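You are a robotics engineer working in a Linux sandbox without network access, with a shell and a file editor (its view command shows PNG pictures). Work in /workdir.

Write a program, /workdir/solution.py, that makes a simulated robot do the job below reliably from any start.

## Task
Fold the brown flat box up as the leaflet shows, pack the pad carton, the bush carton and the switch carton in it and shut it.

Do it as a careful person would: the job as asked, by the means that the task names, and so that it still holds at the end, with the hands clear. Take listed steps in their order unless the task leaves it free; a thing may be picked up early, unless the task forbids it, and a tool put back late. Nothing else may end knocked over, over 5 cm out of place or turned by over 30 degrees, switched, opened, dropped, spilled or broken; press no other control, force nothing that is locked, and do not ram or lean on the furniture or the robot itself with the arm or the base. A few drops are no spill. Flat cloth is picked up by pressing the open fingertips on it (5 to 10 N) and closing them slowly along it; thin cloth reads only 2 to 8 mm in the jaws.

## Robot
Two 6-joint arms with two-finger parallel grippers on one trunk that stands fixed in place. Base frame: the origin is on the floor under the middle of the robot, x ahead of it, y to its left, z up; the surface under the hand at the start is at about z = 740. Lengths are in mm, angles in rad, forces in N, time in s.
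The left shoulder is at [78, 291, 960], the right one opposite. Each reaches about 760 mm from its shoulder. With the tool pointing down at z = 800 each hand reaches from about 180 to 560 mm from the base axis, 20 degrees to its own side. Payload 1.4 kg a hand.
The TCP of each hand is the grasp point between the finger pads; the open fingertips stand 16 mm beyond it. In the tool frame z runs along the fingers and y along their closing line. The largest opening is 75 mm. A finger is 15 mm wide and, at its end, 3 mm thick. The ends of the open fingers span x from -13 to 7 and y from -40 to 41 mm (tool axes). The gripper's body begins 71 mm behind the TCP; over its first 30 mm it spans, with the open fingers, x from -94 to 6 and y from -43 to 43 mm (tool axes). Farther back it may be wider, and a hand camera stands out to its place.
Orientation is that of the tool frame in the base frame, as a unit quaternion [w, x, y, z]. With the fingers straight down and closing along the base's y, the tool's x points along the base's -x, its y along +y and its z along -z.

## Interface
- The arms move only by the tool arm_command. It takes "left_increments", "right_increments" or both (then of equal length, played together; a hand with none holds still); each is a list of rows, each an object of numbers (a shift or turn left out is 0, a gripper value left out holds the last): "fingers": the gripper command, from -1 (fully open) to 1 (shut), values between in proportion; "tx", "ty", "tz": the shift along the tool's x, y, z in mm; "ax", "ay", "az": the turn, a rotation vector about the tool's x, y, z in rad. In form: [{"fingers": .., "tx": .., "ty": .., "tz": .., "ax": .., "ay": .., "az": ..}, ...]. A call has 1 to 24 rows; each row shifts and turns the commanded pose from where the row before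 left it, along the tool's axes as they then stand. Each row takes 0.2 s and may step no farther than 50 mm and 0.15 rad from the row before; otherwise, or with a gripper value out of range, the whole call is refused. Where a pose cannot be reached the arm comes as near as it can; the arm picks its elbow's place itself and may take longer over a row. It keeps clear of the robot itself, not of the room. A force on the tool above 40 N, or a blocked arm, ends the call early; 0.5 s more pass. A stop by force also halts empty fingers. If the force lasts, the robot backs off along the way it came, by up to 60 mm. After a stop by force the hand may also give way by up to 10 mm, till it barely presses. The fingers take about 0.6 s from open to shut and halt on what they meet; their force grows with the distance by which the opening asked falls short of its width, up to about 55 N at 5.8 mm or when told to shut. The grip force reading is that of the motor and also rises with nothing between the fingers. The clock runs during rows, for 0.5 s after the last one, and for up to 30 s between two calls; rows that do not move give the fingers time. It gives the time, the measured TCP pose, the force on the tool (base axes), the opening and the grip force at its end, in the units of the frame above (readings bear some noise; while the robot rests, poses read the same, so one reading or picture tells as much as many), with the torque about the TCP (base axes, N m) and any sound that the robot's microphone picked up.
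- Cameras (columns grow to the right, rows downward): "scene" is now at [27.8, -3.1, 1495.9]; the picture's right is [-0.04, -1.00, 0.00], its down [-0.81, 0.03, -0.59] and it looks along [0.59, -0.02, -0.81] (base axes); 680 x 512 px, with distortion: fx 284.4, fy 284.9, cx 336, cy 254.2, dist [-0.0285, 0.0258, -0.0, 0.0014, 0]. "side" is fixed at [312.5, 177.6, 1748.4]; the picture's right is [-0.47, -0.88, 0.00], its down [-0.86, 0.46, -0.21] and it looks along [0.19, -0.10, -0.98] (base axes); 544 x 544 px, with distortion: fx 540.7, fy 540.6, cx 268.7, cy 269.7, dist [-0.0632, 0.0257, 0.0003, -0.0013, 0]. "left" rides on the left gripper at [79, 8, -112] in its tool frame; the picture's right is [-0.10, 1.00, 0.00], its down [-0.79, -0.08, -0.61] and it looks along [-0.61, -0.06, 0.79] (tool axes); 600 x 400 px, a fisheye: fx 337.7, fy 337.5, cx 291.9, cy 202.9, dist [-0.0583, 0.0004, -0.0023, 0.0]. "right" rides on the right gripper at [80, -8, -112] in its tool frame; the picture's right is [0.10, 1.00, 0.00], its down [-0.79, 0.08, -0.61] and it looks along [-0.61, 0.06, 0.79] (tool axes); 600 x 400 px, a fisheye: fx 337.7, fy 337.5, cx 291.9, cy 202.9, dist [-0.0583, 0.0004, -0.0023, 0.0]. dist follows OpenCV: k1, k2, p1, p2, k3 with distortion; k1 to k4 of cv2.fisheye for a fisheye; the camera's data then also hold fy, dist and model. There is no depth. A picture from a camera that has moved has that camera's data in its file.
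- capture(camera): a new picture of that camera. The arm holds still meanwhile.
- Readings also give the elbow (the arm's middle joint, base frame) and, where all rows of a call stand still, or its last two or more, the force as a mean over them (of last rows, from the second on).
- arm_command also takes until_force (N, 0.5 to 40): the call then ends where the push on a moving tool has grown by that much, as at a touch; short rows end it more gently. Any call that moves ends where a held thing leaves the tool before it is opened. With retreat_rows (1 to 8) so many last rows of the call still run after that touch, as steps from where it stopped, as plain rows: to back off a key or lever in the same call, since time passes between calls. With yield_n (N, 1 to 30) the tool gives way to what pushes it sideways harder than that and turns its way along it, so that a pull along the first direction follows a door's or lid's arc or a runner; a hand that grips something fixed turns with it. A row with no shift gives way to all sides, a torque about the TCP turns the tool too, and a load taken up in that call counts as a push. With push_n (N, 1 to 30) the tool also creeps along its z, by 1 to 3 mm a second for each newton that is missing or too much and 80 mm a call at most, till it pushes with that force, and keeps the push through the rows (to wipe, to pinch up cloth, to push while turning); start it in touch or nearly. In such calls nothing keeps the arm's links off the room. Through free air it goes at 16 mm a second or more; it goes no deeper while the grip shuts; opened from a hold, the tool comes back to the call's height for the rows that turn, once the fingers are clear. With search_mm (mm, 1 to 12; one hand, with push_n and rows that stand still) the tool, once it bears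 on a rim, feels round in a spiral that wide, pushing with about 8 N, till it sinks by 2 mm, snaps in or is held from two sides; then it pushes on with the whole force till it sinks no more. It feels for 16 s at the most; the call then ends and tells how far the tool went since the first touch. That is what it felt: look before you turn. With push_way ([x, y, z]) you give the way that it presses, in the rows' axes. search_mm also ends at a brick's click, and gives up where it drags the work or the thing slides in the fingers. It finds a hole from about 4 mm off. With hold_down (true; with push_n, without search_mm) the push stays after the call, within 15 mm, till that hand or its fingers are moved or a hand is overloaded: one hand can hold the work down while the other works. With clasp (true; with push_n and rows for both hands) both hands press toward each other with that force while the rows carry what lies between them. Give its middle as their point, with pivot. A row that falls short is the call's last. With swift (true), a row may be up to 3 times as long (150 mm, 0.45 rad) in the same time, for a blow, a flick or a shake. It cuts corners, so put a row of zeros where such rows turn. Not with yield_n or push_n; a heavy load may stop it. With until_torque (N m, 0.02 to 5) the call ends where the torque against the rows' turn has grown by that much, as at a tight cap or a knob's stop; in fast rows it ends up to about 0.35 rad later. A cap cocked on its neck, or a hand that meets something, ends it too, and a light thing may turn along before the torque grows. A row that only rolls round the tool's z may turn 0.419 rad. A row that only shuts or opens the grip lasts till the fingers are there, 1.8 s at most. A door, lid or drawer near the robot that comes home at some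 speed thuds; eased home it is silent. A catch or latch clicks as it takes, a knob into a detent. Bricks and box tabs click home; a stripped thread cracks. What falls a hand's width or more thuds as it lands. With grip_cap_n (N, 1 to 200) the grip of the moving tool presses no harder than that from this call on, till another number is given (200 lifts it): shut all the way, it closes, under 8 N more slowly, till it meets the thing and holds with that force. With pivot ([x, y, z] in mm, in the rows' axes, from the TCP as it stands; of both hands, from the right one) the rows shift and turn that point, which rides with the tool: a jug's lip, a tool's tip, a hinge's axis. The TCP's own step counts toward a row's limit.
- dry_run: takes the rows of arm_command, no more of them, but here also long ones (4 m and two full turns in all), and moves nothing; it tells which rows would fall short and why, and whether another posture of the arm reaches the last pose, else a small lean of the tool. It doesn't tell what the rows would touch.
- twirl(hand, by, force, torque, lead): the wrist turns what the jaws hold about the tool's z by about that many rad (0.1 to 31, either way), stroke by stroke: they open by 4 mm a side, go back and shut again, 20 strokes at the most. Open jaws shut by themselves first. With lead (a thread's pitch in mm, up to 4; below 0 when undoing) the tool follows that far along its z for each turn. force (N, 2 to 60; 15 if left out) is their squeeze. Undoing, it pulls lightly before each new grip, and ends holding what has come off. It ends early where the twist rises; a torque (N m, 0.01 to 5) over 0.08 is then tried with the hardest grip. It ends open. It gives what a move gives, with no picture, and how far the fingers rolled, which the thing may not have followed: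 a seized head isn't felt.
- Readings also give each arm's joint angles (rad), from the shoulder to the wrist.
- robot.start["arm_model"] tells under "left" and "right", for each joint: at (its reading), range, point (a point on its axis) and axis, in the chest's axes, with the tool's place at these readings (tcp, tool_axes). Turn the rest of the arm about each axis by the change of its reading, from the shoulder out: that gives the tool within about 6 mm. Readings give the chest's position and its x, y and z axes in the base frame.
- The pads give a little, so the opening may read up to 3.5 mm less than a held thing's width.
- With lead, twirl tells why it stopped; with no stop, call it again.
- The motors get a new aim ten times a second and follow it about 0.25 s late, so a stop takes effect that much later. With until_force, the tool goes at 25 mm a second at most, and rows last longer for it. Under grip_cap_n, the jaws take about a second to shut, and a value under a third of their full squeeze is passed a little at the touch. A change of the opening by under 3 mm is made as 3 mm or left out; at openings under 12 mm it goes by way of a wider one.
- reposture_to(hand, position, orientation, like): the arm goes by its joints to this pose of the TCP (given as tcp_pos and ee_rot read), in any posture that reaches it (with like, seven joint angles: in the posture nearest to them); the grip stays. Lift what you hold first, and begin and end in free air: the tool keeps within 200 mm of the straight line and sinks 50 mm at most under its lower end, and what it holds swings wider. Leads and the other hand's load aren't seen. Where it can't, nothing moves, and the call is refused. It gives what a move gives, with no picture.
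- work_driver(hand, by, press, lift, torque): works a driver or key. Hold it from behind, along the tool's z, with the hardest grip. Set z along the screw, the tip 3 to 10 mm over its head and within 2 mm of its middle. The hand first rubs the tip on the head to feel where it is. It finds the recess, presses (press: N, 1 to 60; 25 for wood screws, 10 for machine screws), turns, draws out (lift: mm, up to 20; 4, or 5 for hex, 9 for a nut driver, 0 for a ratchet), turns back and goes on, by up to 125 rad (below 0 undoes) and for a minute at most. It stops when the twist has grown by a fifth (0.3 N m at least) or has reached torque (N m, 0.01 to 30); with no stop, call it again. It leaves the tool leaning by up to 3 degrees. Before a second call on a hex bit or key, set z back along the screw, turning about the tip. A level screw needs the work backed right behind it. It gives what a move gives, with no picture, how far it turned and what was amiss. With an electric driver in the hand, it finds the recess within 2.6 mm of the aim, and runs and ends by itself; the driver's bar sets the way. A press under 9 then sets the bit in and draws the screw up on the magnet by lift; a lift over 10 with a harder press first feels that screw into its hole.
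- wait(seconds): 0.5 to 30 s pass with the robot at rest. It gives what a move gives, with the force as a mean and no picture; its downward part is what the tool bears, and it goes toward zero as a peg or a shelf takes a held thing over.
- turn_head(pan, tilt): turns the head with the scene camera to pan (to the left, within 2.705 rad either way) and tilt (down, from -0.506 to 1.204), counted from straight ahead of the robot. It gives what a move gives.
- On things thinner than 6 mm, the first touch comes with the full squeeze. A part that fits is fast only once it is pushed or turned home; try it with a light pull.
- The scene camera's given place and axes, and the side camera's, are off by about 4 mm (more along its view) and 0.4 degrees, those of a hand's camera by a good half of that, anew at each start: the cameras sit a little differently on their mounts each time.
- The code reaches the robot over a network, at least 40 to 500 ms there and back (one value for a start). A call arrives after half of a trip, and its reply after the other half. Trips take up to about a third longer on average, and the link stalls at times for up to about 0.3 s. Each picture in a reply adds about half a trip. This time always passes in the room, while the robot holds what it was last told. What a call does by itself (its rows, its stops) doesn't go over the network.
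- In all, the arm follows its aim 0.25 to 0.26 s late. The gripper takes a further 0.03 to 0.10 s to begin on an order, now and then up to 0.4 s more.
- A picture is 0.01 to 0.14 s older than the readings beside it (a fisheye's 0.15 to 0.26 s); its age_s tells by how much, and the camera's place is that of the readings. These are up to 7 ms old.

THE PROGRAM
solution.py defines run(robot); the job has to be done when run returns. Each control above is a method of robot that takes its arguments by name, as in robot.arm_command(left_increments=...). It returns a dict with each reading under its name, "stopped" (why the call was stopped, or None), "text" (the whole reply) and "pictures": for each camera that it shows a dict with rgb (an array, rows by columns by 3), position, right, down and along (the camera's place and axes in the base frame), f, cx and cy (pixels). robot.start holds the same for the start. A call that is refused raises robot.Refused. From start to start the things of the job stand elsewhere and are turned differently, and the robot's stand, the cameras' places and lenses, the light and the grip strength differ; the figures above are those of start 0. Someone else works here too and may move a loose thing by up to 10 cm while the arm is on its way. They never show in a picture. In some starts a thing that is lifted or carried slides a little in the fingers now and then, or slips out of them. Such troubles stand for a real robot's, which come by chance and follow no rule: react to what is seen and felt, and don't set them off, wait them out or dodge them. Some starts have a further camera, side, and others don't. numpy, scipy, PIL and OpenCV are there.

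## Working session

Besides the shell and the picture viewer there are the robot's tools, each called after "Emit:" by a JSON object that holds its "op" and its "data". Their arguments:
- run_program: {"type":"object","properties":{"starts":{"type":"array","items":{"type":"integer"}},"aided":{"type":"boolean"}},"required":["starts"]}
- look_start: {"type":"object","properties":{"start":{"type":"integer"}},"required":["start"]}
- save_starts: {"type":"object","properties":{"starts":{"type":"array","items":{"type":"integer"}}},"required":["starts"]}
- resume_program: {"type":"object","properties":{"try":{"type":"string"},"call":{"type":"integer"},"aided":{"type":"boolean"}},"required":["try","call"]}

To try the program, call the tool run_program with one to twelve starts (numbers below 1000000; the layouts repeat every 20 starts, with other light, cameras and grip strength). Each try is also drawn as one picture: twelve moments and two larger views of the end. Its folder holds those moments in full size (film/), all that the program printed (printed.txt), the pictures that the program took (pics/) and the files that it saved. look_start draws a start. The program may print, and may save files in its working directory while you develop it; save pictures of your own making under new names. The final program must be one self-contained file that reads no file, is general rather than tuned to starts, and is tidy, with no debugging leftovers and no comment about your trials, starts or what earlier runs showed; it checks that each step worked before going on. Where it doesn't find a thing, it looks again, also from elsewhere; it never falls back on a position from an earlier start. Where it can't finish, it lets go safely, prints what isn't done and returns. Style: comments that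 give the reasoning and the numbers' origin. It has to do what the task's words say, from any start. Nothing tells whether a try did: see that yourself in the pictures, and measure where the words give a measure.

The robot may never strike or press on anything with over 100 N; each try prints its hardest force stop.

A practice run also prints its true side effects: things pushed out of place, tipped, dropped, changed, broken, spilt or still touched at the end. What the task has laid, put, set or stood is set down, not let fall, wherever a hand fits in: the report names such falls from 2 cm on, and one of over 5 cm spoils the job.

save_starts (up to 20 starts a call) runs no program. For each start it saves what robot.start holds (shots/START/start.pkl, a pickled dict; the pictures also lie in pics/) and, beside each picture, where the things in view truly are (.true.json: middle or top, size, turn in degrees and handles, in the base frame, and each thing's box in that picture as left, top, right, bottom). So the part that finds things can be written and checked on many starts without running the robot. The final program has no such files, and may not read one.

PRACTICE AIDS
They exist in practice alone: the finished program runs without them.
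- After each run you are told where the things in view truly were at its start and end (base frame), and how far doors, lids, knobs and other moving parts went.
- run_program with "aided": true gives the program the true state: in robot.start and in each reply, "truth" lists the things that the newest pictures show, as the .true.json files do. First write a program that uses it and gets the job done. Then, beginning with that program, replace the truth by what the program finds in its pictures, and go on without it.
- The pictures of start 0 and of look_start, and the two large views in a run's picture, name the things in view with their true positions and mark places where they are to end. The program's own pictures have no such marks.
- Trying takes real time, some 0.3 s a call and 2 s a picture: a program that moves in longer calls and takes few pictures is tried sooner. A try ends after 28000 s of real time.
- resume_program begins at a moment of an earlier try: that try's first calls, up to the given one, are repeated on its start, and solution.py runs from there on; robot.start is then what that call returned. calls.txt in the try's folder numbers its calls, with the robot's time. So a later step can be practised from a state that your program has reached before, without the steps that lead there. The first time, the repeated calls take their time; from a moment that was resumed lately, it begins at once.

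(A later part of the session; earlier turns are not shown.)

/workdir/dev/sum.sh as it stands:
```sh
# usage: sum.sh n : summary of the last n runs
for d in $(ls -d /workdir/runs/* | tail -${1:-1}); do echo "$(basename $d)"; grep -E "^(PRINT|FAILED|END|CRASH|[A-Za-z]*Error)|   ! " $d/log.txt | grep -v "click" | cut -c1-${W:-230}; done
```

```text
truly, parts that move: brown flat box front wall turns from 90 (shut) to 0 (open) degrees: -0 at the start, -4.4 to 90.7 on the way, 89.5 at the end; brown flat box wall top turns from 90 (shut) to 0 (open) degrees: -0 at the start, -0.2 to 98.8 on the way, 83 at the end; brown flat box inner wall turns from 90 (shut) to 0 (open) degrees: -0 at the start, -0 to 118.6 on the way, 96.1 at the end; brown flat box right front ear turns from 90 (shut) to 0 (open) degrees: -0 at the start, -27.6 to 166.5 on the way, 89.6 at the end; brown flat box right side turns from 90 (shut) to 0 (open) degrees: 0 at the start, 0 to 146.1 on the way, 91 at the end; brown flat box left front ear turns from 90 (shut) to 0 (open) degrees: -0 at the start, -74.4 to 158.7 on the way, 89.6 at the end; brown flat box lid turns from 90 (shut) to 0 (open) degrees: -0 at the start, -1.3 to 93.3 on the way, 93.3 at the end; brown flat box left side turns from 90 (shut) to 0 (open) degrees: 0 at the start, 0 to 159.7 on the way, 91.3 at the end

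start 27: the program ran to its end; ended at 1024 s after 531 calls; force stops 0; side effects: none; picture: runs/106_start27/film.png
truly, at the start (base frame, mm): brown flat box middle [361.0, 99.0, 741.0], turned 149.0 degrees; pad carton middle [445.0, 377.0, 748.0], turned -62.0 degrees; brown flat box inside top [360.0, 98.0, 743.0], turned 149.0 degrees; bush carton middle [536.0, -180.0, 750.0], turned 156.0 degrees; switch carton middle [427.0, -210.0, 751.0], turned -123.0 degrees; brown flat box front wall middle [411.0, 182.0, 741.0], turned to -0.0 degrees (shut 90.0, open 0.0); brown flat box right front ear middle [303.0, 249.0, 741.0], turned to -0.0 degrees (shut 90.0, open 0.0); brown flat box wall top middle [426.0, 207.0, 741.0], turned to -0.0 degrees (shut 90.0, open 0.0); brown flat box inner wall middle [441.0, 231.0, 741.0], turned to -0.0 degrees (shut 90.0, open 0.0); brown flat box right side middle [252.0, 165.0, 741.0], turned to 0.0 degrees (shut 90.0, open 0.0); brown flat box back wall middle [310.0, 16.0, 741.0], turned to -0.0 degrees (shut 90.0, open 0.0); brown flat box right back ear middle [202.0, 83.0, 741.0], turned to 0.0 degrees (shut 90.0, open 0.0); brown flat box left front ear middle [520.0, 116.0, 741.0], turned to -0.0 degrees (shut 90.0, open 0.0); brown flat box left side middle [469.0, 33.0, 741.0], turned to 0.0 degrees (shut 90.0, open 0.0); brown flat box left back ear middle [419.0, -49.0, 741.0], turned to 0.0 degrees (shut 90.0, open 0.0); brown flat box lid middle [262.0, -62.0, 741.0], turned to -0.0 degrees (shut 90.0, open 0.0)
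truly, at the end (base frame, mm): brown flat box middle [364.0, 3.0, 741.0], turned -179.0 degrees; pad carton middle [361.0, -4.0, 751.0], turned -89.0 degrees; brown flat box inside top [364.0, 2.0, 743.0], turned -179.0 degrees; bush carton middle [416.0, 5.0, 753.0], turned -88.0 degrees; switch carton middle [307.0, 6.0, 754.0], turned 92.0 degrees; brown flat box wall top middle [363.0, 72.0, 793.0], turned to 84.7 degrees (shut 90.0, open 0.0); brown flat box right front ear middle [291.0, 70.0, 767.0], turned to 89.6 degrees (shut 90.0, open 0.0); brown flat box front wall middle [363.0, 75.0, 767.0], turned to 89.5 degrees (shut 90.0, open 0.0); brown flat box right back ear middle [293.0, -67.0, 767.0], turned to 90.0 degrees (shut 90.0, open 0.0); brown flat box inner wall middle [363.0, 68.0, 768.0], turned to 94.5 degrees (shut 90.0, open 0.0); brown flat box back wall middle [366.0, -69.0, 767.0], turned to 87.6 degrees (shut 90.0, open 0.0); brown flat box lid flap middle [363.0, 64.0, 769.0], turned to 86.2 degrees (shut 90.0, open 0.0); brown flat box left front ear middle [434.0, 73.0, 766.0], turned to 89.6 degrees (shut 90.0, open 0.0); brown flat box left back ear middle [438.0, -63.0, 766.0], turned to 90.0 degrees (shut 90.0, open 0.0)
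truly, parts that move: brown flat box front wall turns from 90 (shut) to 0 (open) degrees: -0 at the start, -6.6 to 90.7 on the way, 89.5 at the end; brown flat box right front ear turns from 90 (shut) to 0 (open) degrees: -0 at the start, -29.8 to 166 on the way, 89.6 at the end; brown flat box wall top turns from 90 (shut) to 0 (open) degrees: -0 at the start, -0.3 to 98.5 on the way, 84.7 at the end; brown flat box inner wall turns from 90 (shut) to 0 (open) degrees: -0 at the start, -0 to 109.2 on the way, 94.5 at the end; brown flat box right side turns from 90 (shut) to 0 (open) degrees: 0 at the start, 0 to 147.3 on the way, 90.3 at the end; brown flat box back wall turns from 90 (shut) to 0 (open) degrees: -0 at the start, -3.5 to 90.5 on the way, 87.6 at the end; brown flat box right back ear turns from 90 (shut) to 0 (open) degrees: 0 at the start, -29.8 to 160.9 on the way, 90 at the end; brown flat box left front ear turns from 90 (shut) to 0 (open) degrees: -0 at the start, -68.7 to 157.6 on the way, 89.6 at the end

start 37: the program ran to its end; ended at 1275 s after 553 calls; force stops 0; side effects: none; picture: runs/106_start37/film.png
truly, at the start (base frame, mm): brown flat box middle [281.0, 56.0, 741.0], turned -171.0 degrees; pad carton middle [383.0, 301.0, 748.0], turned -157.0 degrees; brown flat box inside top [281.0, 54.0, 743.0], turned -171.0 degrees; bush carton middle [359.0, -429.0, 750.0], turned -148.0 degrees; switch carton middle [453.0, -268.0, 751.0], turned 19.0 degrees; brown flat box front wall middle [265.0, 152.0, 741.0], turned to -0.0 degrees (shut 90.0, open 0.0); brown flat box left side middle [406.0, 77.0, 741.0], turned to 0.0 degrees (shut 90.0, open 0.0); brown flat box left front ear middle [390.0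, 173.0, 741.0], turned to -0.0 degrees (shut 90.0, open 0.0); brown flat box wall top middle [260.0, 180.0, 741.0], turned to -0.0 degrees (shut 90.0, open 0.0); brown flat box inner wall middle [255.0, 208.0, 741.0], turned to -0.0 degrees (shut 90.0, open 0.0); brown flat box back wall middle [297.0, -40.0, 741.0], turned to -0.0 degrees (shut 90.0, open 0.0); brown flat box left back ear middle [422.0, -19.0, 741.0], turned to 0.0 degrees (shut 90.0, open 0.0); brown flat box lid middle [312.0, -131.0, 741.0], turned to -0.0 degrees (shut 90.0, open 0.0); brown flat box right side middle [155.0, 35.0, 741.0], turned to 0.0 degrees (shut 90.0, open 0.0); brown flat box lid flap middle [326.0, -217.0, 741.0], turned to 0.0 degrees (shut 90.0, open 0.0); brown flat box right front ear middle [139.0, 131.0, 741.0], turned to -0.0 degrees (shut 90.0, open 0.0)
truly, at the end (base frame, mm): brown flat box middle [375.0, 4.0, 741.0], turned -179.0 degrees; pad carton middle [375.0, 0.0, 751.0], turned 90.0 degrees; brown flat box inside top [375.0, 2.0, 743.0], turned -179.0 degrees; bush carton middle [434.0, 8.0, 753.0], turned -88.0 degrees; switch carton middle [314.0, 2.0, 754.0], turned 92.0 degrees; brown flat box wall top middle [373.0, 73.0, 793.0], turned to 83.6 degrees (shut 90.0, open 0.0); brown flat box right front ear middle [301.0, 71.0, 767.0], turned to 89.6 degrees (shut 90.0, open 0.0); brown flat box front wall middle [373.0, 76.0, 767.0], turned to 89.5 degrees (shut 90.0, open 0.0); brown flat box inner wall middle [373.0, 69.0, 768.0], turned to 95.5 degrees (shut 90.0, open 0.0); brown flat box right back ear middle [303.0, -65.0, 767.0], turned to 90.6 degrees (shut 90.0, open 0.0); brown flat box lid flap middle [373.0, 64.0, 769.0], turned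 to 86.5 degrees (shut 90.0, open 0.0); brown flat box back wall middle [376.0, -69.0, 767.0], turned to 87.7 degrees (shut 90.0, open 0.0); brown flat box left front ear middle [445.0, 74.0, 766.0], turned to 89.6 degrees (shut 90.0, open 0.0); brown flat box left back ear middle [448.0, -62.0, 766.0], turned to 91.0 degrees (shut 90.0, open 0.0)
truly, parts that move: brown flat box front wall turns from 90 (shut) to 0 (open) degrees: -0 at the start, -9.4 to 90.7 on the way, 89.5 at the end; brown flat box left side turns from 90 (shut) to 0 (open) degrees: 0 at the start, 0 to 159.1 on the way, 91.3 at the end; brown flat box left front ear turns from 90 (shut) to 0 (open) degrees: -0 at the start, -72.6 to 158.8 on the way, 89.6 at the end; brown flat box wall top turns from 90 (shut) to 0 (open) degrees: -0 at the start, -0.2 to 98.5 on the way, 83.6 at the end; brown flat box inner wall turns from 90 (shut) to 0 (open) degrees: -0 at the start, -0 to 110.2 on the way, 95.5 at the end; brown flat box back wall turns from 90 (shut) to 0 (open) degrees: -0 at the start, -8.5 to 90.5 on the way, 87.7 at the end; brown flat box left back ear turns from 90 (shut) to 0 (open) degrees: 0 at the start, -72.6 to 162 on the way, 91 at the end; brown flat box lid turns from 90 (shut) to 0 (open) degrees: -0 at the start, -2.2 to 93.3 on the way, 93.3 at the end
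pack the switch carton: the right hand shut on nothing
pack the switch carton: the switch carton does not lie in its place
pack the switch carton: the switch carton slipped out of the fingers
pack the switch carton: the switch carton does not lie in its place

start 38: the program ran to its end; ended at 1202 s after 534 calls; force stops 0; side effects: none; picture: runs/106_start38/film.png
truly, at the start (base frame, mm): brown flat box middle [399.0, -122.0, 741.0], turned -163.0 degrees; pad carton middle [372.0, 364.0, 748.0], turned 118.0 degrees; brown flat box inside top [399.0, -123.0, 743.0], turned -163.0 degrees; bush carton middle [519.0, -498.0, 750.0], turned -134.0 degrees; switch carton middle [660.0, -454.0, 751.0], turned 147.0 degrees; brown flat box right lid wing middle [344.0, -340.0, 741.0], turned to 0.0 degrees (shut 90.0, open 0.0); brown flat box right back ear middle [306.0, -251.0, 741.0], turned to 0.0 degrees (shut 90.0, open 0.0); brown flat box lid middle [454.0, -303.0, 741.0], turned to 0.0 degrees (shut 90.0, open 0.0); brown flat box inner wall middle [354.0, 26.0, 741.0], turned to -0.0 degrees (shut 90.0, open 0.0); brown flat box back wall middle [427.0, -215.0, 741.0], turned to -0.0 degrees (shut 90.0, open 0.0); brown flat box lid flap middle [480.0, -386.0, 741.0], turned to 0.0 degrees (shut 90.0, open 0.0); brown flat box wall top middle [362.0, -1.0, 741.0], turned to -0.0 degrees (shut 90.0, open 0.0); brown flat box right front ear middle [249.0, -66.0, 741.0], turned to -0.0 degrees (shut 90.0, open 0.0); brown flat box front wall middle [370.0, -29.0, 741.0], turned to -0.0 degrees (shut 90.0, open 0.0); brown flat box right side middle [277.0, -159.0, 741.0], turned to 0.0 degrees (shut 90.0, open 0.0); brown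 flat box left lid wing middle [566.0, -272.0, 741.0], turned to 0.0 degrees (shut 90.0, open 0.0)
truly, at the end (base frame, mm): brown flat box middle [374.0, 3.0, 741.0], turned -180.0 degrees; pad carton middle [371.0, -3.0, 751.0], turned 90.0 degrees; brown flat box inside top [374.0, 1.0, 743.0], turned -180.0 degrees; bush carton middle [432.0, -2.0, 753.0], turned 91.0 degrees; switch carton middle [315.0, -1.0, 754.0], turned -90.0 degrees; brown flat box wall top middle [373.0, 71.0, 793.0], turned to 84.0 degrees (shut 90.0, open 0.0); brown flat box right front ear middle [301.0, 71.0, 767.0], turned to 89.6 degrees (shut 90.0, open 0.0); brown flat box front wall middle [373.0, 74.0, 767.0], turned to 89.5 degrees (shut 90.0, open 0.0); brown flat box right back ear middle [301.0, -66.0, 767.0], turned to 89.5 degrees (shut 90.0, open 0.0); brown flat box back wall middle [374.0, -70.0, 767.0], turned to 87.7 degrees (shut 90.0, open 0.0); brown flat box inner wall middle [373.0, 67.0, 768.0], turned to 95.1 degrees (shut 90.0, open 0.0); brown flat box lid flap middle [373.0, 63.0, 765.0], turned to 84.9 degrees (shut 90.0, open 0.0); brown flat box left front ear middle [446.0, 72.0, 767.0], turned to 89.6 degrees (shut 90.0, open 0.0); brown flat box left back ear middle [447.0, -65.0, 767.0], turned to 89.5 degrees (shut 90.0, open 0.0)
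truly, parts that move: brown flat box right lid wing turns from 90 (shut) to 0 (open) degrees: 0 at the start, 0 to 157.5 on the way, 92.9 at the end; brown flat box right back ear turns from 90 (shut) to 0 (open) degrees: 0 at the start, -28.3 to 156.9 on the way, 89.5 at the end; brown flat box lid turns from 90 (shut) to 0 (open) degrees: 0 at the start, -1.7 to 94.8 on the way, 94.8 at the end; brown flat box inner wall turns from 90 (shut) to 0 (open) degrees: -0 at the start, -0 to 110.1 on the way, 95.1 at the end; brown flat box back wall turns from 90 (shut) to 0 (open) degrees: -0 at the start, -1.2 to 90.5 on the way, 87.7 at the end; brown flat box lid flap turns from 90 (shut) to 0 (open) degrees: 0 at the start, -19.8 to 122.9 on the way, 84.9 at the end; brown flat box wall top turns from 90 (shut) to 0 (open) degrees: -0 at the start, -0.2 to 98.6 on the way, 84 at the end; brown flat box right front ear turns from 90 (shut) to 0 (open) degrees: -0 at the start, -28.4 to 165 on the way, 89.6 at the end

start 25: the program ran to its end; ended at 1062 s after 553 calls; force stops 0; side effects: none; picture: runs/106_start25/film.png
truly, at the start (base frame, mm): brown flat box middle [336.0, -81.0, 741.0], turned 167.0 degrees; pad carton middle [535.0, 195.0, 748.0], turned -36.0 degrees; brown flat box inside top [336.0, -83.0, 743.0], turned 167.0 degrees; bush carton middle [541.0, -308.0, 750.0], turned -63.0 degrees; switch carton middle [542.0, -86.0, 751.0], turned -76.0 degrees; brown flat box back wall middle [314.0, -176.0, 741.0], turned to -0.0 degrees (shut 90.0, open 0.0); brown flat box inner wall middle [371.0, 70.0, 741.0], turned to -0.0 degrees (shut 90.0, open 0.0); brown flat box wall top middle [365.0, 42.0, 741.0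], turned to -0.0 degrees (shut 90.0, open 0.0); brown flat box lid middle [294.0, -265.0, 741.0], turned to -0.0 degrees (shut 90.0, open 0.0); brown flat box front wall middle [358.0, 14.0, 741.0], turned to -0.0 degrees (shut 90.0, open 0.0); brown flat box left back ear middle [438.0, -204.0, 741.0], turned to 0.0 degrees (shut 90.0, open 0.0); brown flat box right front ear middle [234.0, 43.0, 741.0], turned to -0.0 degrees (shut 90.0, open 0.0); brown flat box left lid wing middle [406.0, -294.0, 741.0], turned to 0.0 degrees (shut 90.0, open 0.0); brown flat box left side middle [460.0, -110.0, 741.0], turned to 0.0 degrees (shut 90.0, open 0.0); brown flat box right back ear middle [191.0, -147.0, 741.0], turned to 0.0 degrees (shut 90.0, open 0.0); brown flat box right lid wing middle [180.0, -242.0, 741.0], turned to 0.0 degrees (shut 90.0, open 0.0)
truly, at the end (base frame, mm): brown flat box middle [368.0, 1.0, 741.0], turned 180.0 degrees; pad carton middle [367.0, -2.0, 751.0], turned -90.0 degrees; brown flat box inside top [368.0, 0.0, 743.0], turned 180.0 degrees; bush carton middle [427.0, 0.0, 753.0], turned 90.0 degrees; switch carton middle [309.0, -1.0, 754.0], turned 91.0 degrees; brown flat box wall top middle [368.0, 70.0, 793.0], turned to 82.7 degrees (shut 90.0, open 0.0); brown flat box right front ear middle [297.0, 70.0, 766.0], turned to 89.6 degrees (shut 90.0, open 0.0); brown flat box front wall middle [368.0, 73.0, 767.0], turned to 89.5 degrees (shut 90.0, open 0.0); brown flat box inner wall middle [368.0, 66.0, 768.0], turned to 96.4 degrees (shut 90.0, open 0.0); brown flat box right back ear middle [295.0, -66.0, 766.0], turned to 92.0 degrees (shut 90.0, open 0.0); brown flat box back wall middle [368.0, -71.0, 767.0], turned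 to 87.8 degrees (shut 90.0, open 0.0); brown flat box lid flap middle [368.0, 62.0, 768.0], turned to 86.4 degrees (shut 90.0, open 0.0); brown flat box left front ear middle [440.0, 70.0, 766.0], turned to 89.6 degrees (shut 90.0, open 0.0); brown flat box left back ear middle [440.0, -66.0, 766.0], turned to 92.1 degrees (shut 90.0, open 0.0)
truly, parts that move: brown flat box back wall turns from 90 (shut) to 0 (open) degrees: -0 at the start, -9.4 to 90.6 on the way, 87.8 at the end; brown flat box inner wall turns from 90 (shut) to 0 (open) degrees: -0 at the start, -0 to 112.6 on the way, 96.4 at the end; brown flat box wall top turns from 90 (shut) to 0 (open) degrees: -0 at the start, -0.2 to 98.7 on the way, 82.7 at the end; brown flat box lid turns from 90 (shut) to 0 (open) degrees: -0 at the start, -1.4 to 93.4 on the way, 93.4 at the end; brown flat box front wall turns from 90 (shut) to 0 (open) degrees: -0 at the start, -5.4 to 90.8 on the way, 89.5 at the end; brown flat box left back ear turns from 90 (shut) to 0 (open) degrees: 0 at the start, -75.9 to 162.6 on the way, 92.1 at the end; brown flat box right front ear turns from 90 (shut) to 0 (open) degrees: -0 at the start, -61.6 to 165.9 on the way, 89.6 at the end; brown flat box left lid wing turns from 90 (shut) to 0 (open) degrees: 0 at the start, -0.2 to 159.5 on the way, 94 at the end

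start 39: the program ran to its end; ended at 1052 s after 556 calls; force stops 0; side effects: none; picture: runs/106_start39/film.png
truly, at the start (base frame, mm): brown flat box middle [362.0, 166.0, 741.0], turned 152.0 degrees; pad carton middle [419.0, 461.0, 748.0], turned -111.0 degrees; brown flat box inside top [361.0, 165.0, 743.0], turned 152.0 degrees; bush carton middle [380.0, -187.0, 750.0], turned 165.0 degrees; switch carton middle [464.0, -70.0, 751.0], turned -70.0 degrees; brown flat box lid middle [273.0, -1.0, 741.0], turned to -0.0 degrees (shut 90.0, open 0.0); brown flat box lid flap middle [232.0, -78.0, 741.0], turned to 0.0 degrees (shut 90.0, open 0.0); brown flat box left lid wing middle [374.0, -58.0, 741.0], turned to 0.0 degrees (shut 90.0, open 0.0); brown flat box back wall middle [316.0, 80.0, 741.0], turned to -0.0 degrees (shut 90.0, open 0.0); brown flat box right lid wing middle [169.0, 51.0, 741.0], turned to 0.0 degrees (shut 90.0, open 0.0); brown flat box right side middle [250.0, 226.0, 741.0], turned to 0.0 degrees (shut 90.0, open 0.0); brown flat box right front ear middle [296.0, 312.0, 741.0], turned to -0.0 degrees (shut 90.0, open 0.0); brown flat box front wall middle [408.0, 252.0, 741.0], turned to -0.0 degrees (shut 90.0, open 0.0); brown flat box wall top middle [421.0, 277.0, 741.0], turned to -0.0 degrees (shut 90.0, open 0.0); brown flat box left back ear middle [429.0, 21.0, 741.0], turned to 0.0 degrees (shut 90.0, open 0.0); brown flat box inner wall middle [435.0, 302.0, 741.0], turned to -0.0 degrees (shut 90.0, open 0.0)
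truly, at the end (base frame, mm): brown flat box middle [368.0, -3.0, 741.0], turned -180.0 degrees; pad carton middle [366.0, -2.0, 751.0], turned 91.0 degrees; brown flat box inside top [368.0, -5.0, 743.0], turned -180.0 degrees; bush carton middle [427.0, -2.0, 753.0], turned -89.0 degrees; switch carton middle [312.0, -3.0, 754.0], turned 91.0 degrees; brown flat box right back ear middle [296.0, -72.0, 767.0], turned to 90.5 degrees (shut 90.0, open 0.0); brown flat box wall top middle [368.0, 66.0, 793.0], turned to 80.2 degrees (shut 90.0, open 0.0); brown flat box back wall middle [369.0, -76.0, 767.0], turned to 87.6 degrees (shut 90.0, open 0.0); brown flat box right front ear middle [295.0, 65.0, 767.0], turned to 89.6 degrees (shut 90.0, open 0.0); brown flat box front wall middle [368.0, 69.0, 767.0], turned to 89.5 degrees (shut 90.0, open 0.0); brown flat box inner wall middle [368.0, 62.0, 769.0], turned to 98.9 degrees (shut 90.0, open 0.0); brown flat box lid flap middle [368.0, 57.0, 770.0], turned to 86.7 degrees (shut 90.0, open 0.0); brown flat box left back ear middle [441.0, -70.0, 766.0], turned to 90.7 degrees (shut 90.0, open 0.0); brown flat box left front ear middle [440.0, 66.0, 766.0], turned to 89.6 degrees (shut 90.0, open 0.0)
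truly, parts that move: brown flat box lid turns from 90 (shut) to 0 (open) degrees: -0 at the start, -1.6 to 93 on the way, 93 at the end; brown flat box lid flap turns from 90 (shut) to 0 (open) degrees: 0 at the start, -19.9 to 124.1 on the way, 86.7 at the end; brown flat box left lid wing turns from 90 (shut) to 0 (open) degrees: 0 at the start, -0.3 to 159.4 on the way, 92.6 at the end; brown flat box back wall turns from 90 (shut) to 0 (open) degrees: -0 at the start, -4.7 to 90.5 on the way, 87.6 at the end; brown flat box right lid wing turns from 90 (shut) to 0 (open) degrees: 0 at the start, -1.2 to 158.1 on the way, 92.7 at the end; brown flat box right side turns from 90 (shut) to 0 (open) degrees: 0 at the start, 0 to 147.3 on the way, 89.6 at the end; brown flat box right front ear turns from 90 (shut) to 0 (open) degrees: -0 at the start, -29.9 to 165.8 on the way, 89.6 at the end; brown flat box front wall turns from 90 (shut) to 0 (open) degrees: -0 at the start, -9.2 to 90.6 on the way, 89.5 at the end

start 22: the program ran to its end; ended at 1083 s after 565 calls; force stops 0; side effects: none; picture: runs/106_start22/film.png
truly, at the start (base frame, mm): brown flat box middle [313.0, 218.0, 741.0], turned 166.0 degrees; pad carton middle [426.0, 457.0, 748.0], turned -38.0 degrees; brown flat box inside top [313.0, 217.0, 743.0], turned 166.0 degrees; bush carton middle [225.0, -283.0, 750.0], turned -134.0 degrees; switch carton middle [516.0, 20.0, 751.0], turned 22.0 degrees; brown flat box front wall middle [336.0, 313.0, 741.0], turned to -0.0 degrees (shut 90.0, open 0.0); brown flat box wall top middle [343.0, 341.0, 741.0], turned to -0.0 degrees (shut 90.0, open 0.0); brown flat box right side middle [190.0, 248.0, 741.0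], turned to 0.0 degrees (shut 90.0, open 0.0); brown flat box right front ear middle [213.0, 343.0, 741.0], turned to -0.0 degrees (shut 90.0, open 0.0); brown flat box lid flap middle [248.0, -51.0, 741.0], turned to 0.0 degrees (shut 90.0, open 0.0); brown flat box inner wall middle [350.0, 369.0, 741.0], turned to -0.0 degrees (shut 90.0, open 0.0); brown flat box lid middle [269.0, 34.0, 741.0], turned to 0.0 degrees (shut 90.0, open 0.0); brown flat box back wall middle [290.0, 124.0, 741.0], turned to -0.0 degrees (shut 90.0, open 0.0); brown flat box left lid wing middle [381.0, 4.0, 741.0], turned to 0.0 degrees (shut 90.0, open 0.0); brown flat box right back ear middle [167.0, 154.0, 741.0], turned to 0.0 degrees (shut 90.0, open 0.0); brown flat box right lid wing middle [155.0, 59.0, 741.0], turned to 0.0 degrees (shut 90.0, open 0.0)
truly, at the end (base frame, mm): brown flat box middle [366.0, 2.0, 741.0], turned 180.0 degrees; pad carton middle [366.0, -10.0, 751.0], turned -92.0 degrees; brown flat box inside top [366.0, 0.0, 743.0], turned 180.0 degrees; bush carton middle [422.0, -10.0, 753.0], turned 90.0 degrees; switch carton middle [308.0, -10.0, 754.0], turned -90.0 degrees; brown flat box wall top middle [366.0, 71.0, 793.0], turned to 84.1 degrees (shut 90.0, open 0.0); brown flat box right front ear middle [294.0, 71.0, 767.0], turned to 89.6 degrees (shut 90.0, open 0.0); brown flat box front wall middle [366.0, 74.0, 767.0], turned to 89.5 degrees (shut 90.0, open 0.0); brown flat box right back ear middle [292.0, -66.0, 767.0], turned to 89.8 degrees (shut 90.0, open 0.0); brown flat box back wall middle [366.0, -70.0, 767.0], turned to 87.6 degrees (shut 90.0, open 0.0); brown flat box inner wall middle [366.0, 67.0, 768.0], turned to 95.1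 degrees (shut 90.0, open 0.0); brown flat box lid flap middle [366.0, 62.0, 768.0], turned to 86.0 degrees (shut 90.0, open 0.0); brown flat box left front ear middle [438.0, 70.0, 767.0], turned to 89.6 degrees (shut 90.0, open 0.0); brown flat box left back ear middle [439.0, -66.0, 767.0], turned to 89.7 degrees (shut 90.0, open 0.0)
truly, parts that move: brown flat box front wall turns from 90 (shut) to 0 (open) degrees: -0 at the start, -7.1 to 90.6 on the way, 89.5 at the end; brown flat box wall top turns from 90 (shut) to 0 (open) degrees: -0 at the start, -0.2 to 98.3 on the way, 84.1 at the end; brown flat box right side turns from 90 (shut) to 0 (open) degrees: 0 at the start, 0 to 146.5 on the way, 89.6 at the end; brown flat box right front ear turns from 90 (shut) to 0 (open) degrees: -0 at the start, -27.9 to 165.9 on the way, 89.6 at the end; brown flat box lid flap turns from 90 (shut) to 0 (open) degrees: 0 at the start, -20.1 to 123.3 on the way, 86 at the end; brown flat box inner wall turns from 90 (shut) to 0 (open) degrees: -0 at the start, -0 to 110.2 on the way, 95.1 at the end; brown flat box lid turns from 90 (shut) to 0 (open) degrees: 0 at the start, -2.2 to 93.7 on the way, 93.7 at the end; brown flat box back wall turns from 90 (shut) to 0 (open) degrees: -0 at the start, -1.7 to 90.5 on the way, 87.6 at the end

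start 28: the program ran to its end; ended at 1130 s after 535 calls; force stops 1, the hardest at 40 N; side effects: none; picture: runs/106_start28/film.png
truly, at the start (base frame, mm): brown flat box middle [375.0, -43.0, 741.0], turned 166.0 degrees; pad carton middle [607.0, 274.0, 748.0], turned -127.0 degrees; brown flat box inside top [374.0, -45.0, 743.0], turned 166.0 degrees; bush carton middle [419.0, -402.0, 750.0], turned -11.0 degrees; switch carton middle [446.0, -513.0, 751.0], turned 72.0 degrees; brown flat box lid flap middle [309.0, -312.0, 741.0], turned to 0.0 degrees (shut 90.0, open 0.0); brown flat box lid middle [330.0, -227.0, 741.0], turned to -0.0 degrees (shut 90.0, open 0.0); brown flat box right lid wing middle [216.0, -202.0, 741.0], turned to 0.0 degrees (shut 90.0, open 0.0); brown flat box right side middle [251.0, -13.0, 741.0], turned to 0.0 degrees (shut 90.0, open 0.0); brown flat box right front ear middle [275.0, 82.0, 741.0], turned to -0.0 degrees (shut 90.0, open 0.0); brown flat box back wall middle [352.0, -138.0, 741.0], turned to -0.0 degrees (shut 90.0, open 0.0); brown flat box left lid wing middle [442.0, -258.0, 741.0], turned to 0.0 degrees (shut 90.0, open 0.0); brown flat box front wall middle [398.0, 51.0, 741.0], turned to -0.0 degrees (shut 90.0, open 0.0); brown flat box right back ear middle [228.0, -107.0, 741.0], turned to 0.0 degrees (shut 90.0, open 0.0); brown flat box wall top middle [405.0, 79.0, 741.0], turned to -0.0 degrees (shut 90.0, open 0.0); brown flat box inner wall middle [411.0, 107.0, 741.0], turned to -0.0 degrees (shut 90.0, open 0.0)
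truly, at the end (base frame, mm): brown flat box middle [369.0, -4.0, 741.0], turned 180.0 degrees; pad carton middle [368.0, -4.0, 751.0], turned 91.0 degrees; brown flat box inside top [369.0, -5.0, 743.0], turned 180.0 degrees; bush carton middle [426.0, -5.0, 753.0], turned 90.0 degrees; switch carton middle [311.0, -10.0, 754.0], turned -90.0 degrees; brown flat box wall top middle [369.0, 65.0, 793.0], turned to 81.8 degrees (shut 90.0, open 0.0); brown flat box right back ear middle [296.0, -72.0, 767.0], turned to 90.0 degrees (shut 90.0, open 0.0); brown flat box right front ear middle [297.0, 65.0, 767.0], turned to 89.6 degrees (shut 90.0, open 0.0); brown flat box back wall middle [369.0, -76.0, 767.0], turned to 87.7 degrees (shut 90.0, open 0.0); brown flat box front wall middle [369.0, 68.0, 767.0], turned to 89.5 degrees (shut 90.0, open 0.0); brown flat box inner wall middle [369.0, 61.0, 768.0], turned to 97.3 degrees (shut 90.0, open 0.0); brown flat box lid flap middle [369.0, 56.0, 767.0], turned to 85.6 degrees (shut 90.0, open 0.0); brown flat box left back ear middle [441.0, -72.0, 766.0], turned to 90.0 degrees (shut 90.0, open 0.0); brown flat box left front ear middle [441.0, 65.0, 766.0], turned to 89.6 degrees (shut 90.0, open 0.0)
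truly, parts that move: brown flat box lid flap turns from 90 (shut) to 0 (open) degrees: 0 at the start, -20.1 to 123.1 on the way, 85.6 at the end; brown flat box lid turns from 90 (shut) to 0 (open) degrees: -0 at the start, -1.9 to 94.2 on the way, 94.2 at the end; brown flat box right lid wing turns from 90 (shut) to 0 (open) degrees: 0 at the start, 0 to 157.8 on the way, 92.5 at the end; brown flat box right side turns from 90 (shut) to 0 (open) degrees: 0 at the start, 0 to 146.2 on the way, 90.4 at the end; brown flat box right front ear turns from 90 (shut) to 0 (open) degrees: -0 at the start, -27.9 to 165.5 on the way, 89.6 at the end; brown flat box back wall turns from 90 (shut) to 0 (open) degrees: -0 at the start, -10.5 to 90.5 on the way, 87.7 at the end; brown flat box left lid wing turns from 90 (shut) to 0 (open) degrees: 0 at the start, -0.8 to 159.8 on the way, 93.9 at the end; brown flat box front wall turns from 90 (shut) to 0 (open) degrees: -0 at the start, -10.4 to 90.8 on the way, 89.5 at the end
fold up the far side: stopped in row 3 (left hand): the force on the tool passed its limit at 40 N (the readings are from after the stop); the commanded pose is now the measured one
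fold up the far side: ('side', -1) stands at -0 degrees

start 31: the program ran to its end; ended at 1076 s after 538 calls; force stops 0; side effects: none; picture: runs/106_start31/film.png
truly, at the start (base frame, mm): brown flat box middle [356.0, 7.0, 741.0], turned 39.0 degrees; pad carton middle [311.0, 376.0, 748.0], turned 164.0 degrees; brown flat box inside top [355.0, 8.0, 743.0], turned 39.0 degrees; bush carton middle [397.0, -226.0, 750.0], turned -14.0 degrees; switch carton middle [510.0, -332.0, 751.0], turned 177.0 degrees; brown flat box left front ear middle [320.0, -149.0, 741.0], turned to -0.0 degrees (shut 90.0, open 0.0); brown flat box inner wall middle [454.0, -113.0, 741.0], turned to -0.0 degrees (shut 90.0, open 0.0); brown flat box wall top middle [436.0, -91.0, 741.0], turned to -0.0 degrees (shut 90.0, open 0.0); brown flat box back wall middle [295.0, 82.0, 741.0], turned to -0.0 degrees (shut 90.0, open 0.0); brown flat box left side middle [258.0, -74.0, 741.0], turned to 0.0 degrees (shut 90.0, open 0.0); brown flat box front wall middle [418.0, -68.0, 741.0], turned to -0.0 degrees (shut 90.0, open 0.0); brown flat box lid middle [236.0, 153.0, 741.0], turned to -0.0 degrees (shut 90.0, open 0.0); brown flat box right back ear middle [393.0, 162.0, 741.0], turned to 0.0 degrees (shut 90.0, open 0.0); brown flat box right lid wing middle [324.0, 229.0, 741.0], turned to 0.0 degrees (shut 90.0, open 0.0); brown flat box right side middle [455.0, 87.0, 741.0], turned to 0.0 degrees (shut 90.0, open 0.0); brown flat box left back ear middle [197.0, 1.0, 741.0], turned to 0.0 degrees (shut 90.0, open 0.0)
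truly, at the end (base frame, mm): brown flat box middle [371.0, -11.0, 741.0], turned -1.0 degrees; pad carton middle [370.0, -11.0, 751.0], turned 89.0 degrees; brown flat box inside top [371.0, -10.0, 743.0], turned -1.0 degrees; bush carton middle [429.0, -10.0, 753.0], turned 89.0 degrees; switch carton middle [310.0, -8.0, 754.0], turned -91.0 degrees; brown flat box wall top middle [370.0, -80.0, 793.0], turned to 81.3 degrees (shut 90.0, open 0.0); brown flat box left front ear middle [298.0, -79.0, 767.0], turned to 89.6 degrees (shut 90.0, open 0.0); brown flat box front wall middle [370.0, -83.0, 767.0], turned to 89.5 degrees (shut 90.0, open 0.0); brown flat box inner wall middle [370.0, -76.0, 768.0], turned to 97.8 degrees (shut 90.0, open 0.0); brown flat box left back ear middle [299.0, 58.0, 767.0], turned to 89.7 degrees (shut 90.0, open 0.0); brown flat box lid flap middle [370.0, -72.0, 770.0], turned to 86.6 degrees (shut 90.0, open 0.0); brown flat box back wall middle [372.0, 61.0, 767.0], turned to 87.6 degrees (shut 90.0, open 0.0); brown flat box right front ear middle [442.0, -81.0, 766.0], turned to 89.6 degrees (shut 90.0, open 0.0); brown flat box right back ear middle [444.0, 56.0, 766.0], turned to 90.0 degrees (shut 90.0, open 0.0)
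truly, parts that move: brown flat box left front ear turns from 90 (shut) to 0 (open) degrees: -0 at the start, -27.9 to 165.7 on the way, 89.6 at the end; brown flat box inner wall turns from 90 (shut) to 0 (open) degrees: -0 at the start, -0 to 119.9 on the way, 97.8 at the end; brown flat box wall top turns from 90 (shut) to 0 (open) degrees: -0 at the start, -0.2 to 98.8 on the way, 81.3 at the end; brown flat box back wall turns from 90 (shut) to 0 (open) degrees: -0 at the start, -8.6 to 90.5 on the way, 87.6 at the end; brown flat box left side turns from 90 (shut) to 0 (open) degrees: 0 at the start, 0 to 146.8 on the way, 89.6 at the end; brown flat box front wall turns from 90 (shut) to 0 (open) degrees: -0 at the start, -5.8 to 90.7 on the way, 89.5 at the end; brown flat box lid turns from 90 (shut) to 0 (open) degrees: -0 at the start, -1.4 to 93.1 on the way, 93.1 at the end; brown flat box right back ear turns from 90 (shut) to 0 (open) degrees: 0 at the start, -73.3 to 158.7 on the way, 90 at the end

start 33: the program ran to its end; ended at 1021 s after 511 calls; force stops 0; side effects: none; picture: runs/106_start33/film.png
truly, at the start (base frame, mm): brown flat box middle [374.0, 34.0, 741.0], turned 172.0 degrees; pad carton middle [377.0, 341.0, 748.0], turned -11.0 degrees; brown flat box inside top [374.0, 32.0, 743.0], turned 172.0 degrees; bush carton middle [601.0, -307.0, 750.0], turned 54.0 degrees; switch carton middle [410.0, -372.0, 751.0], turned -56.0 degrees; brown flat box lid middle [348.0, -153.0, 741.0], turned to -0.0 degrees (shut 90.0, open 0.0); brown flat box right lid wing middle [232.0, -140.0, 741.0], turned to 0.0 degrees (shut 90.0, open 0.0); brown flat box right front ear middle [262.0, 148.0, 741.0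], turned to -0.0 degrees (shut 90.0, open 0.0); brown flat box front wall middle [388.0, 130.0, 741.0], turned to -0.0 degrees (shut 90.0, open 0.0); brown flat box wall top middle [392.0, 159.0, 741.0], turned to -0.0 degrees (shut 90.0, open 0.0); brown flat box right side middle [248.0, 52.0, 741.0], turned to 0.0 degrees (shut 90.0, open 0.0); brown flat box back wall middle [360.0, -62.0, 741.0], turned to -0.0 degrees (shut 90.0, open 0.0); brown flat box lid flap middle [335.0, -240.0, 741.0], turned to 0.0 degrees (shut 90.0, open 0.0); brown flat box right back ear middle [235.0, -44.0, 741.0], turned to 0.0 degrees (shut 90.0, open 0.0); brown flat box inner wall middle [396.0, 187.0, 741.0], turned to -0.0 degrees (shut 90.0, open 0.0); brown flat box left lid wing middle [462.0, -173.0, 741.0], turned to 0.0 degrees (shut 90.0, open 0.0)
truly, at the end (base frame, mm): brown flat box middle [361.0, -2.0, 741.0], turned 180.0 degrees; pad carton middle [362.0, -8.0, 751.0], turned -91.0 degrees; brown flat box inside top [361.0, -4.0, 743.0], turned 180.0 degrees; bush carton middle [419.0, -4.0, 753.0], turned 89.0 degrees; switch carton middle [302.0, -5.0, 754.0], turned 90.0 degrees; brown flat box wall top middle [361.0, 67.0, 793.0], turned to 84.9 degrees (shut 90.0, open 0.0); brown flat box right front ear middle [290.0, 67.0, 766.0], turned to 89.6 degrees (shut 90.0, open 0.0); brown flat box front wall middle [361.0, 70.0, 767.0], turned to 89.5 degrees (shut 90.0, open 0.0); brown flat box right back ear middle [288.0, -70.0, 766.0], turned to 90.1 degrees (shut 90.0, open 0.0); brown flat box back wall middle [361.0, -75.0, 767.0], turned to 87.6 degrees (shut 90.0, open 0.0); brown flat box inner wall middle [361.0, 63.0, 768.0], turned to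 94.2 degrees (shut 90.0, open 0.0); brown flat box lid flap middle [361.0, 58.0, 770.0], turned to 86.7 degrees (shut 90.0, open 0.0); brown flat box left front ear middle [433.0, 66.0, 766.0], turned to 89.6 degrees (shut 90.0, open 0.0); brown flat box left back ear middle [433.0, -71.0, 766.0], turned to 90.1 degrees (shut 90.0, open 0.0)
truly, parts that move: brown flat box lid turns from 90 (shut) to 0 (open) degrees: -0 at the start, -1.9 to 93.1 on the way, 93.1 at the end; brown flat box right lid wing turns from 90 (shut) to 0 (open) degrees: 0 at the start, 0 to 159.8 on the way, 92.1 at the end; brown flat box right front ear turns from 90 (shut) to 0 (open) degrees: -0 at the start, -27.8 to 166.2 on the way, 89.6 at the end; brown flat box front wall turns from 90 (shut) to 0 (open) degrees: -0 at the start, -5.2 to 90.7 on the way, 89.5 at the end; brown flat box wall top turns from 90 (shut) to 0 (open) degrees: -0 at the start, -0.2 to 98.7 on the way, 84.9 at the end; brown flat box right side turns from 90 (shut) to 0 (open) degrees: 0 at the start, 0 to 146.2 on the way, 91 at the end; brown flat box back wall turns from 90 (shut) to 0 (open) degrees: -0 at the start, -7.9 to 90.5 on the way, 87.6 at the end; brown flat box lid flap turns from 90 (shut) to 0 (open) degrees: 0 at the start, -20.2 to 124.3 on the way, 86.7 at the end
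```

```bash
cd /workdir; W=200 sh dev/sum.sh 12
```

```text
106_start21
   ! 281 stopped in row 17 (left hand): the force on the tool passed its limit at 40 N (the readings are from after the stop); the commanded pose is now the measured one
PRINT fold in the back ears: stopped in row 17 (left hand): the force on the tool passed its limit at 40 N (the readings are from after the stop); the commanded pose is now the measured one
PRINT fold in the back ears: ('ear', -1, 1) stands at 5 degrees
PRINT pack the pad carton: the left hand shut on nothing
PRINT pack the pad carton: the pad carton does not lie in its place
END #609 box [368, 4, 741] 180.0 t0 front=90 top=83 inner=96 back=88 flap=86 e++=92 e+-=90 e-+=91 e--=90  pad[367, 0, 751, 90, 0] bush[426, 1, 753, -90, 0] switch[310, 4, 754, 91, 0] t 1233.1 real 172
106_start22
END #565 box [366, 2, 741] 180.0 t0 front=90 top=84 inner=95 back=88 flap=86 e++=90 e+-=90 e-+=90 e--=90  pad[366, -10, 751, -92, 0] bush[422, -10, 753, 90, 0] switch[308, -10, 754, -90, 0] t 1080.8 r
106_start25
END #553 box [368, 1, 741] 180.0 t0 front=90 top=83 inner=96 back=88 flap=86 e++=92 e+-=90 e-+=92 e--=90  pad[367, -2, 751, -90, 0] bush[427, 0, 753, 90, 0] switch[309, -1, 754, 91, 0] t 1059.8 real 1
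106_start27
END #531 box [364, 3, 741] -179.0 t0 front=90 top=85 inner=94 back=88 flap=86 e++=90 e+-=90 e-+=90 e--=90  pad[361, -4, 751, -89, 0] bush[416, 5, 753, -88, 0] switch[307, 6, 754, 92, 0] t 1022.1 real 
106_start28
   ! 76 stopped in row 3 (left hand): the force on the tool passed its limit at 40 N (the readings are from after the stop); the commanded pose is now the measured one
PRINT fold up the far side: stopped in row 3 (left hand): the force on the tool passed its limit at 40 N (the readings are from after the stop); the commanded pose is now the measured one
PRINT fold up the far side: ('side', -1) stands at -0 degrees
END #535 box [369, -4, 741] 180.0 t0 front=90 top=82 inner=97 back=88 flap=86 e++=90 e+-=90 e-+=90 e--=90  pad[368, -4, 751, 91, 0] bush[426, -5, 753, 90, 0] switch[311, -10, 754, -90, 0] t 1126.7 rea
106_start31
END #538 box [371, -11, 741] -1.0 t0 front=90 top=81 inner=98 back=88 flap=87 e++=90 e+-=90 e-+=90 e--=90  pad[370, -11, 751, 89, 0] bush[429, -10, 753, 89, 0] switch[310, -8, 754, -91, 0] t 1073.4 re
106_start33
END #511 box [361, -2, 741] 180.0 t0 front=90 top=85 inner=94 back=88 flap=87 e++=90 e+-=90 e-+=90 e--=90  pad[362, -8, 751, -91, 0] bush[419, -4, 753, 89, 0] switch[302, -5, 754, 90, 0] t 1018.0 real
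106_start35
PRINT pack the pad carton: the pad carton slipped out of the fingers
PRINT pack the pad carton: the pad carton does not lie in its place
END #569 box [367, 2, 741] -180.0 t0 front=90 top=81 inner=98 back=88 flap=86 e++=91 e-+=91 e--=90  pad[365, -5, 751, 90, 0] bush[426, 1, 753, -89, 0] switch[309, -1, 754, -89, 0] t 1113.6 real 1599
106_start36
END #552 box [369, 2, 741] -180.0 t0 front=90 top=83 inner=96 back=88 flap=86 e++=92 e+-=90 e-+=90 e--=90  pad[370, 1, 751, -90, 0] bush[428, 1, 753, -90, 0] switch[313, 0, 754, -89, 0] t 1048.4 real 
106_start37
PRINT pack the switch carton: the right hand shut on nothing
PRINT pack the switch carton: the switch carton does not lie in its place
   ! 484 heard: thud
PRINT pack the switch carton: the switch carton slipped out of the fingers
PRINT pack the switch carton: the switch carton does not lie in its place
END #553 box [375, 4, 741] -179.0 t0 front=90 top=84 inner=96 back=88 flap=86 e++=91 e+-=90 e-+=91 e--=90  pad[375, 0, 751, 90, 0] bush[434, 8, 753, -88, 0] switch[314, 2, 754, 92, 0] t 1272.1 real 17
106_start38
END #534 box [374, 3, 741] -180.0 t0 front=90 top=84 inner=95 back=88 flap=85 e++=90 e+-=90 e-+=90 e--=90  pad[371, -3, 751, 90, 0] bush[432, -2, 753, 91, 0] switch[315, -1, 754, -90, 0] t 1199.3 real
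106_start39
END #556 box [368, -3, 741] -180.0 t0 front=90 top=80 inner=99 back=88 flap=87 e++=90 e+-=90 e-+=91 e--=90  pad[366, -2, 751, 91, 0] bush[427, -2, 753, -89, 0] switch[312, -3, 754, 91, 0] t 1049.7 rea
```

```bash
cd /workdir; grep -B7 -A6 "! 281 stopped" runs/106_start21/log.txt | cut -c1-190; echo; grep -B9 -A5 "! 76 stopped" runs/106_start28/log.txt | cut -c1-190
```

```text
roll_over:209 b e[0,0,-3] o2 L1 F[2,1,1] #271 box [365, 7, 742] -180.0 t0 e++=14
roll_over:210 b e[-1,1,-3] o2 L4 F[-2,-2,0] #273 e++=165
roll_over:213 b e[0,-1,-2] o30 L5 F[1,1,-1] #275 e++=92
roll_over:205 b e[-3,-2,0] o47 L4 F[2,0,0] #276 
   fit p277 144 dbox [ 4.4 -0.9] 0.3 s-:97/92 e+-:96/93
roll_over:208 b e[-1,-1,2] o16 L5 F[1,0,1] #279 
roll_over:209 b e[-1,-1,2] o2 L5 F[2,-1,3] #280 box [365, 7, 743] -180.0 t1 front=-5 inner=2 back=2 s-=94
   ! 281 stopped in row 17 (left hand): the force on the tool passed its limit at 40 N (the readings are from after the stop); the commanded pose is now the measured one
roll_over:210 b e[21,82,6] o2 L1 F[-1,-1,0] #283 box [356, 5, 742] 176.0 t0 front=0 inner=-0 back=-0 e-+=22
PRINT fold in the back ears: stopped in row 17 (left hand): the force on the tool passed its limit at 40 N (the readings are from after the stop); the commanded pose is now the measured one
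back_off:128 f e[1,-1,-2] o75 L7 F[1,0,-1] #284 
back_off:128 b e[0,0,-4] o22 L9 F[0,1,-1] #285 box [353, 5, 742] 175.0 t0 e-+=5
back_off:130 f e[0,1,-1] o75 L3 F[1,0,-1] b e[0,0,-2] o22 L1 F[0,0,0] #286 
sights:189 f e[0,1,-1] o75 L3 F[1,1,0] b e[0,0,-2] o22 L1 F[2,-1,-1] #287 

carry:76 b e[-1,-1,1] o31 L8 F[0,0,1] #67  bush[460, -402, 782, -10, 1]
carry:79 b e[2,-1,-3] o31 L5 F[2,0,3] #68  bush[457, -400, 750, -10, 0]
carry_carton:93 b e[2,-2,-5] o43 L11 F[4,0,-1] #69 
set_aside:119 b e[0,0,-1] o43 L5 F[0,-1,0] #70 
   fit p71 258 dbox [3.8 2.7] 0.3
== 4 fold up the far side call 71 t 118.2 real 196
drag:254 f e[1,-4,2] o0 L6 F[5,-2,0] b e[2,-1,-1] o0 L3 F[0,0,0] #72 
   fit p73 132 dbox [1.6 0.9] -0.1
drag:258 f e[2,-1,1] o0 L32 F[1,-2,10] b e[2,-2,2] o0 L15 F[0,-1,14] #75 box [375, -43, 742] 166.0 t0 
   ! 76 stopped in row 3 (left hand): the force on the tool passed its limit at 40 N (the readings are from after the stop); the commanded pose is now the measured one
drag:266 f e[-86,49,1] o0 L1 F[-2,-1,0] b e[10,64,2] o0 L0 F[0,-1,1] #78 box [370, -38, 742] 168.0 t0 
PRINT fold up the far side: stopped in row 3 (left hand): the force on the tool passed its limit at 40 N (the readings are from after the stop); the commanded pose is now the measured one
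back_off:128 f e[4,-4,-3] o20 L10 F[3,0,-1] #79 
back_off:128 b e[-3,-1,-4] o20 L9 F[1,0,-1] #80 
back_off:130 f e[2,-1,-1] o20 L2 F[0,0,0] b e[1,1,1] o20 L1 F[1,-1,0] #81 
```

```bash
cd /workdir; sed -n '/^== 14/,/^== 15/p' runs/106_start37/log.txt | grep -vE "^(locate|   fit|back_off)" | cut -c1-170 | head -50
```

```text
== 14 pack the switch carton call 459 t 1077.7 real 1540
   find switch [4.5 2.5] 2
   find pad [4.5 1.5] 0
   find bush [8.5 2.5] -1
approach:55 b e[-1,0,3] o75 L7 F[0,0,1] #463 
   find switch [2.8 6.8] 0
carry_carton:85 b e[-1,0,1] o60 L8 F[-1,0,1] #466  switch[526, -464, 751, 20, 0]
carry_carton:88 b e[1,0,-2] o0 L5 F[0,0,1] #467 
PRINT pack the switch carton: the right hand shut on nothing
   find switch [4.5 2.5] 2
PRINT pack the switch carton: the switch carton does not lie in its place
   find switch [3.5 1.5] 0
   find pad [4.5 1.5] 0
   find bush [8.5 2.5] -1
approach:55 b e[-3,3,3] o75 L6 F[6,-2,-1] #479 
   find switch [1.8 5.8] 0
carry_carton:85 b e[-1,0,2] o60 L10 F[1,-1,1] #482 
carry_carton:88 b e[0,0,-1] o29 L6 F[1,1,2] #483 
   ! 484 heard: thud
carry:71 b e[2,-1,1] o0 L7 F[-1,-1,1] #487  switch[533, -466, 751, 26, 0]
carry:71 b e[2,-1,1] o0 L7 F[-1,-1,1] #487 
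PRINT pack the switch carton: the switch carton slipped out of the fingers
   find switch [3.5 4.5] 8
PRINT pack the switch carton: the switch carton does not lie in its place
   find switch [3.5 2.5] 2
   find pad [4.5 1.5] 0
   find bush [8.5 2.5] -1
approach:55 b e[-2,2,2] o75 L5 F[0,0,0] #499 
   find switch [2.8 5.2] 0
carry_carton:85 b e[-1,2,3] o60 L11 F[1,0,0] #502 
carry_carton:88 b e[0,1,-2] o29 L5 F[-1,0,2] #503 
carry:71 b e[0,-3,1] o29 L8 F[0,1,0] #505  switch[316, -4, 822, 91, 1]
carry:76 b e[1,-1,2] o29 L8 F[1,1,1] #506  switch[315, -5, 785, 91, 1]
carry:79 b e[2,1,-1] o29 L7 F[0,0,3] #507  switch[313, -7, 754, 91, 1]
carry_carton:93 b e[-1,1,-6] o42 L10 F[0,0,-2] #508 
   find switch [4.5 3.5] -1
== 15 shut the lid call 510 t 1191.2 real 1663
```

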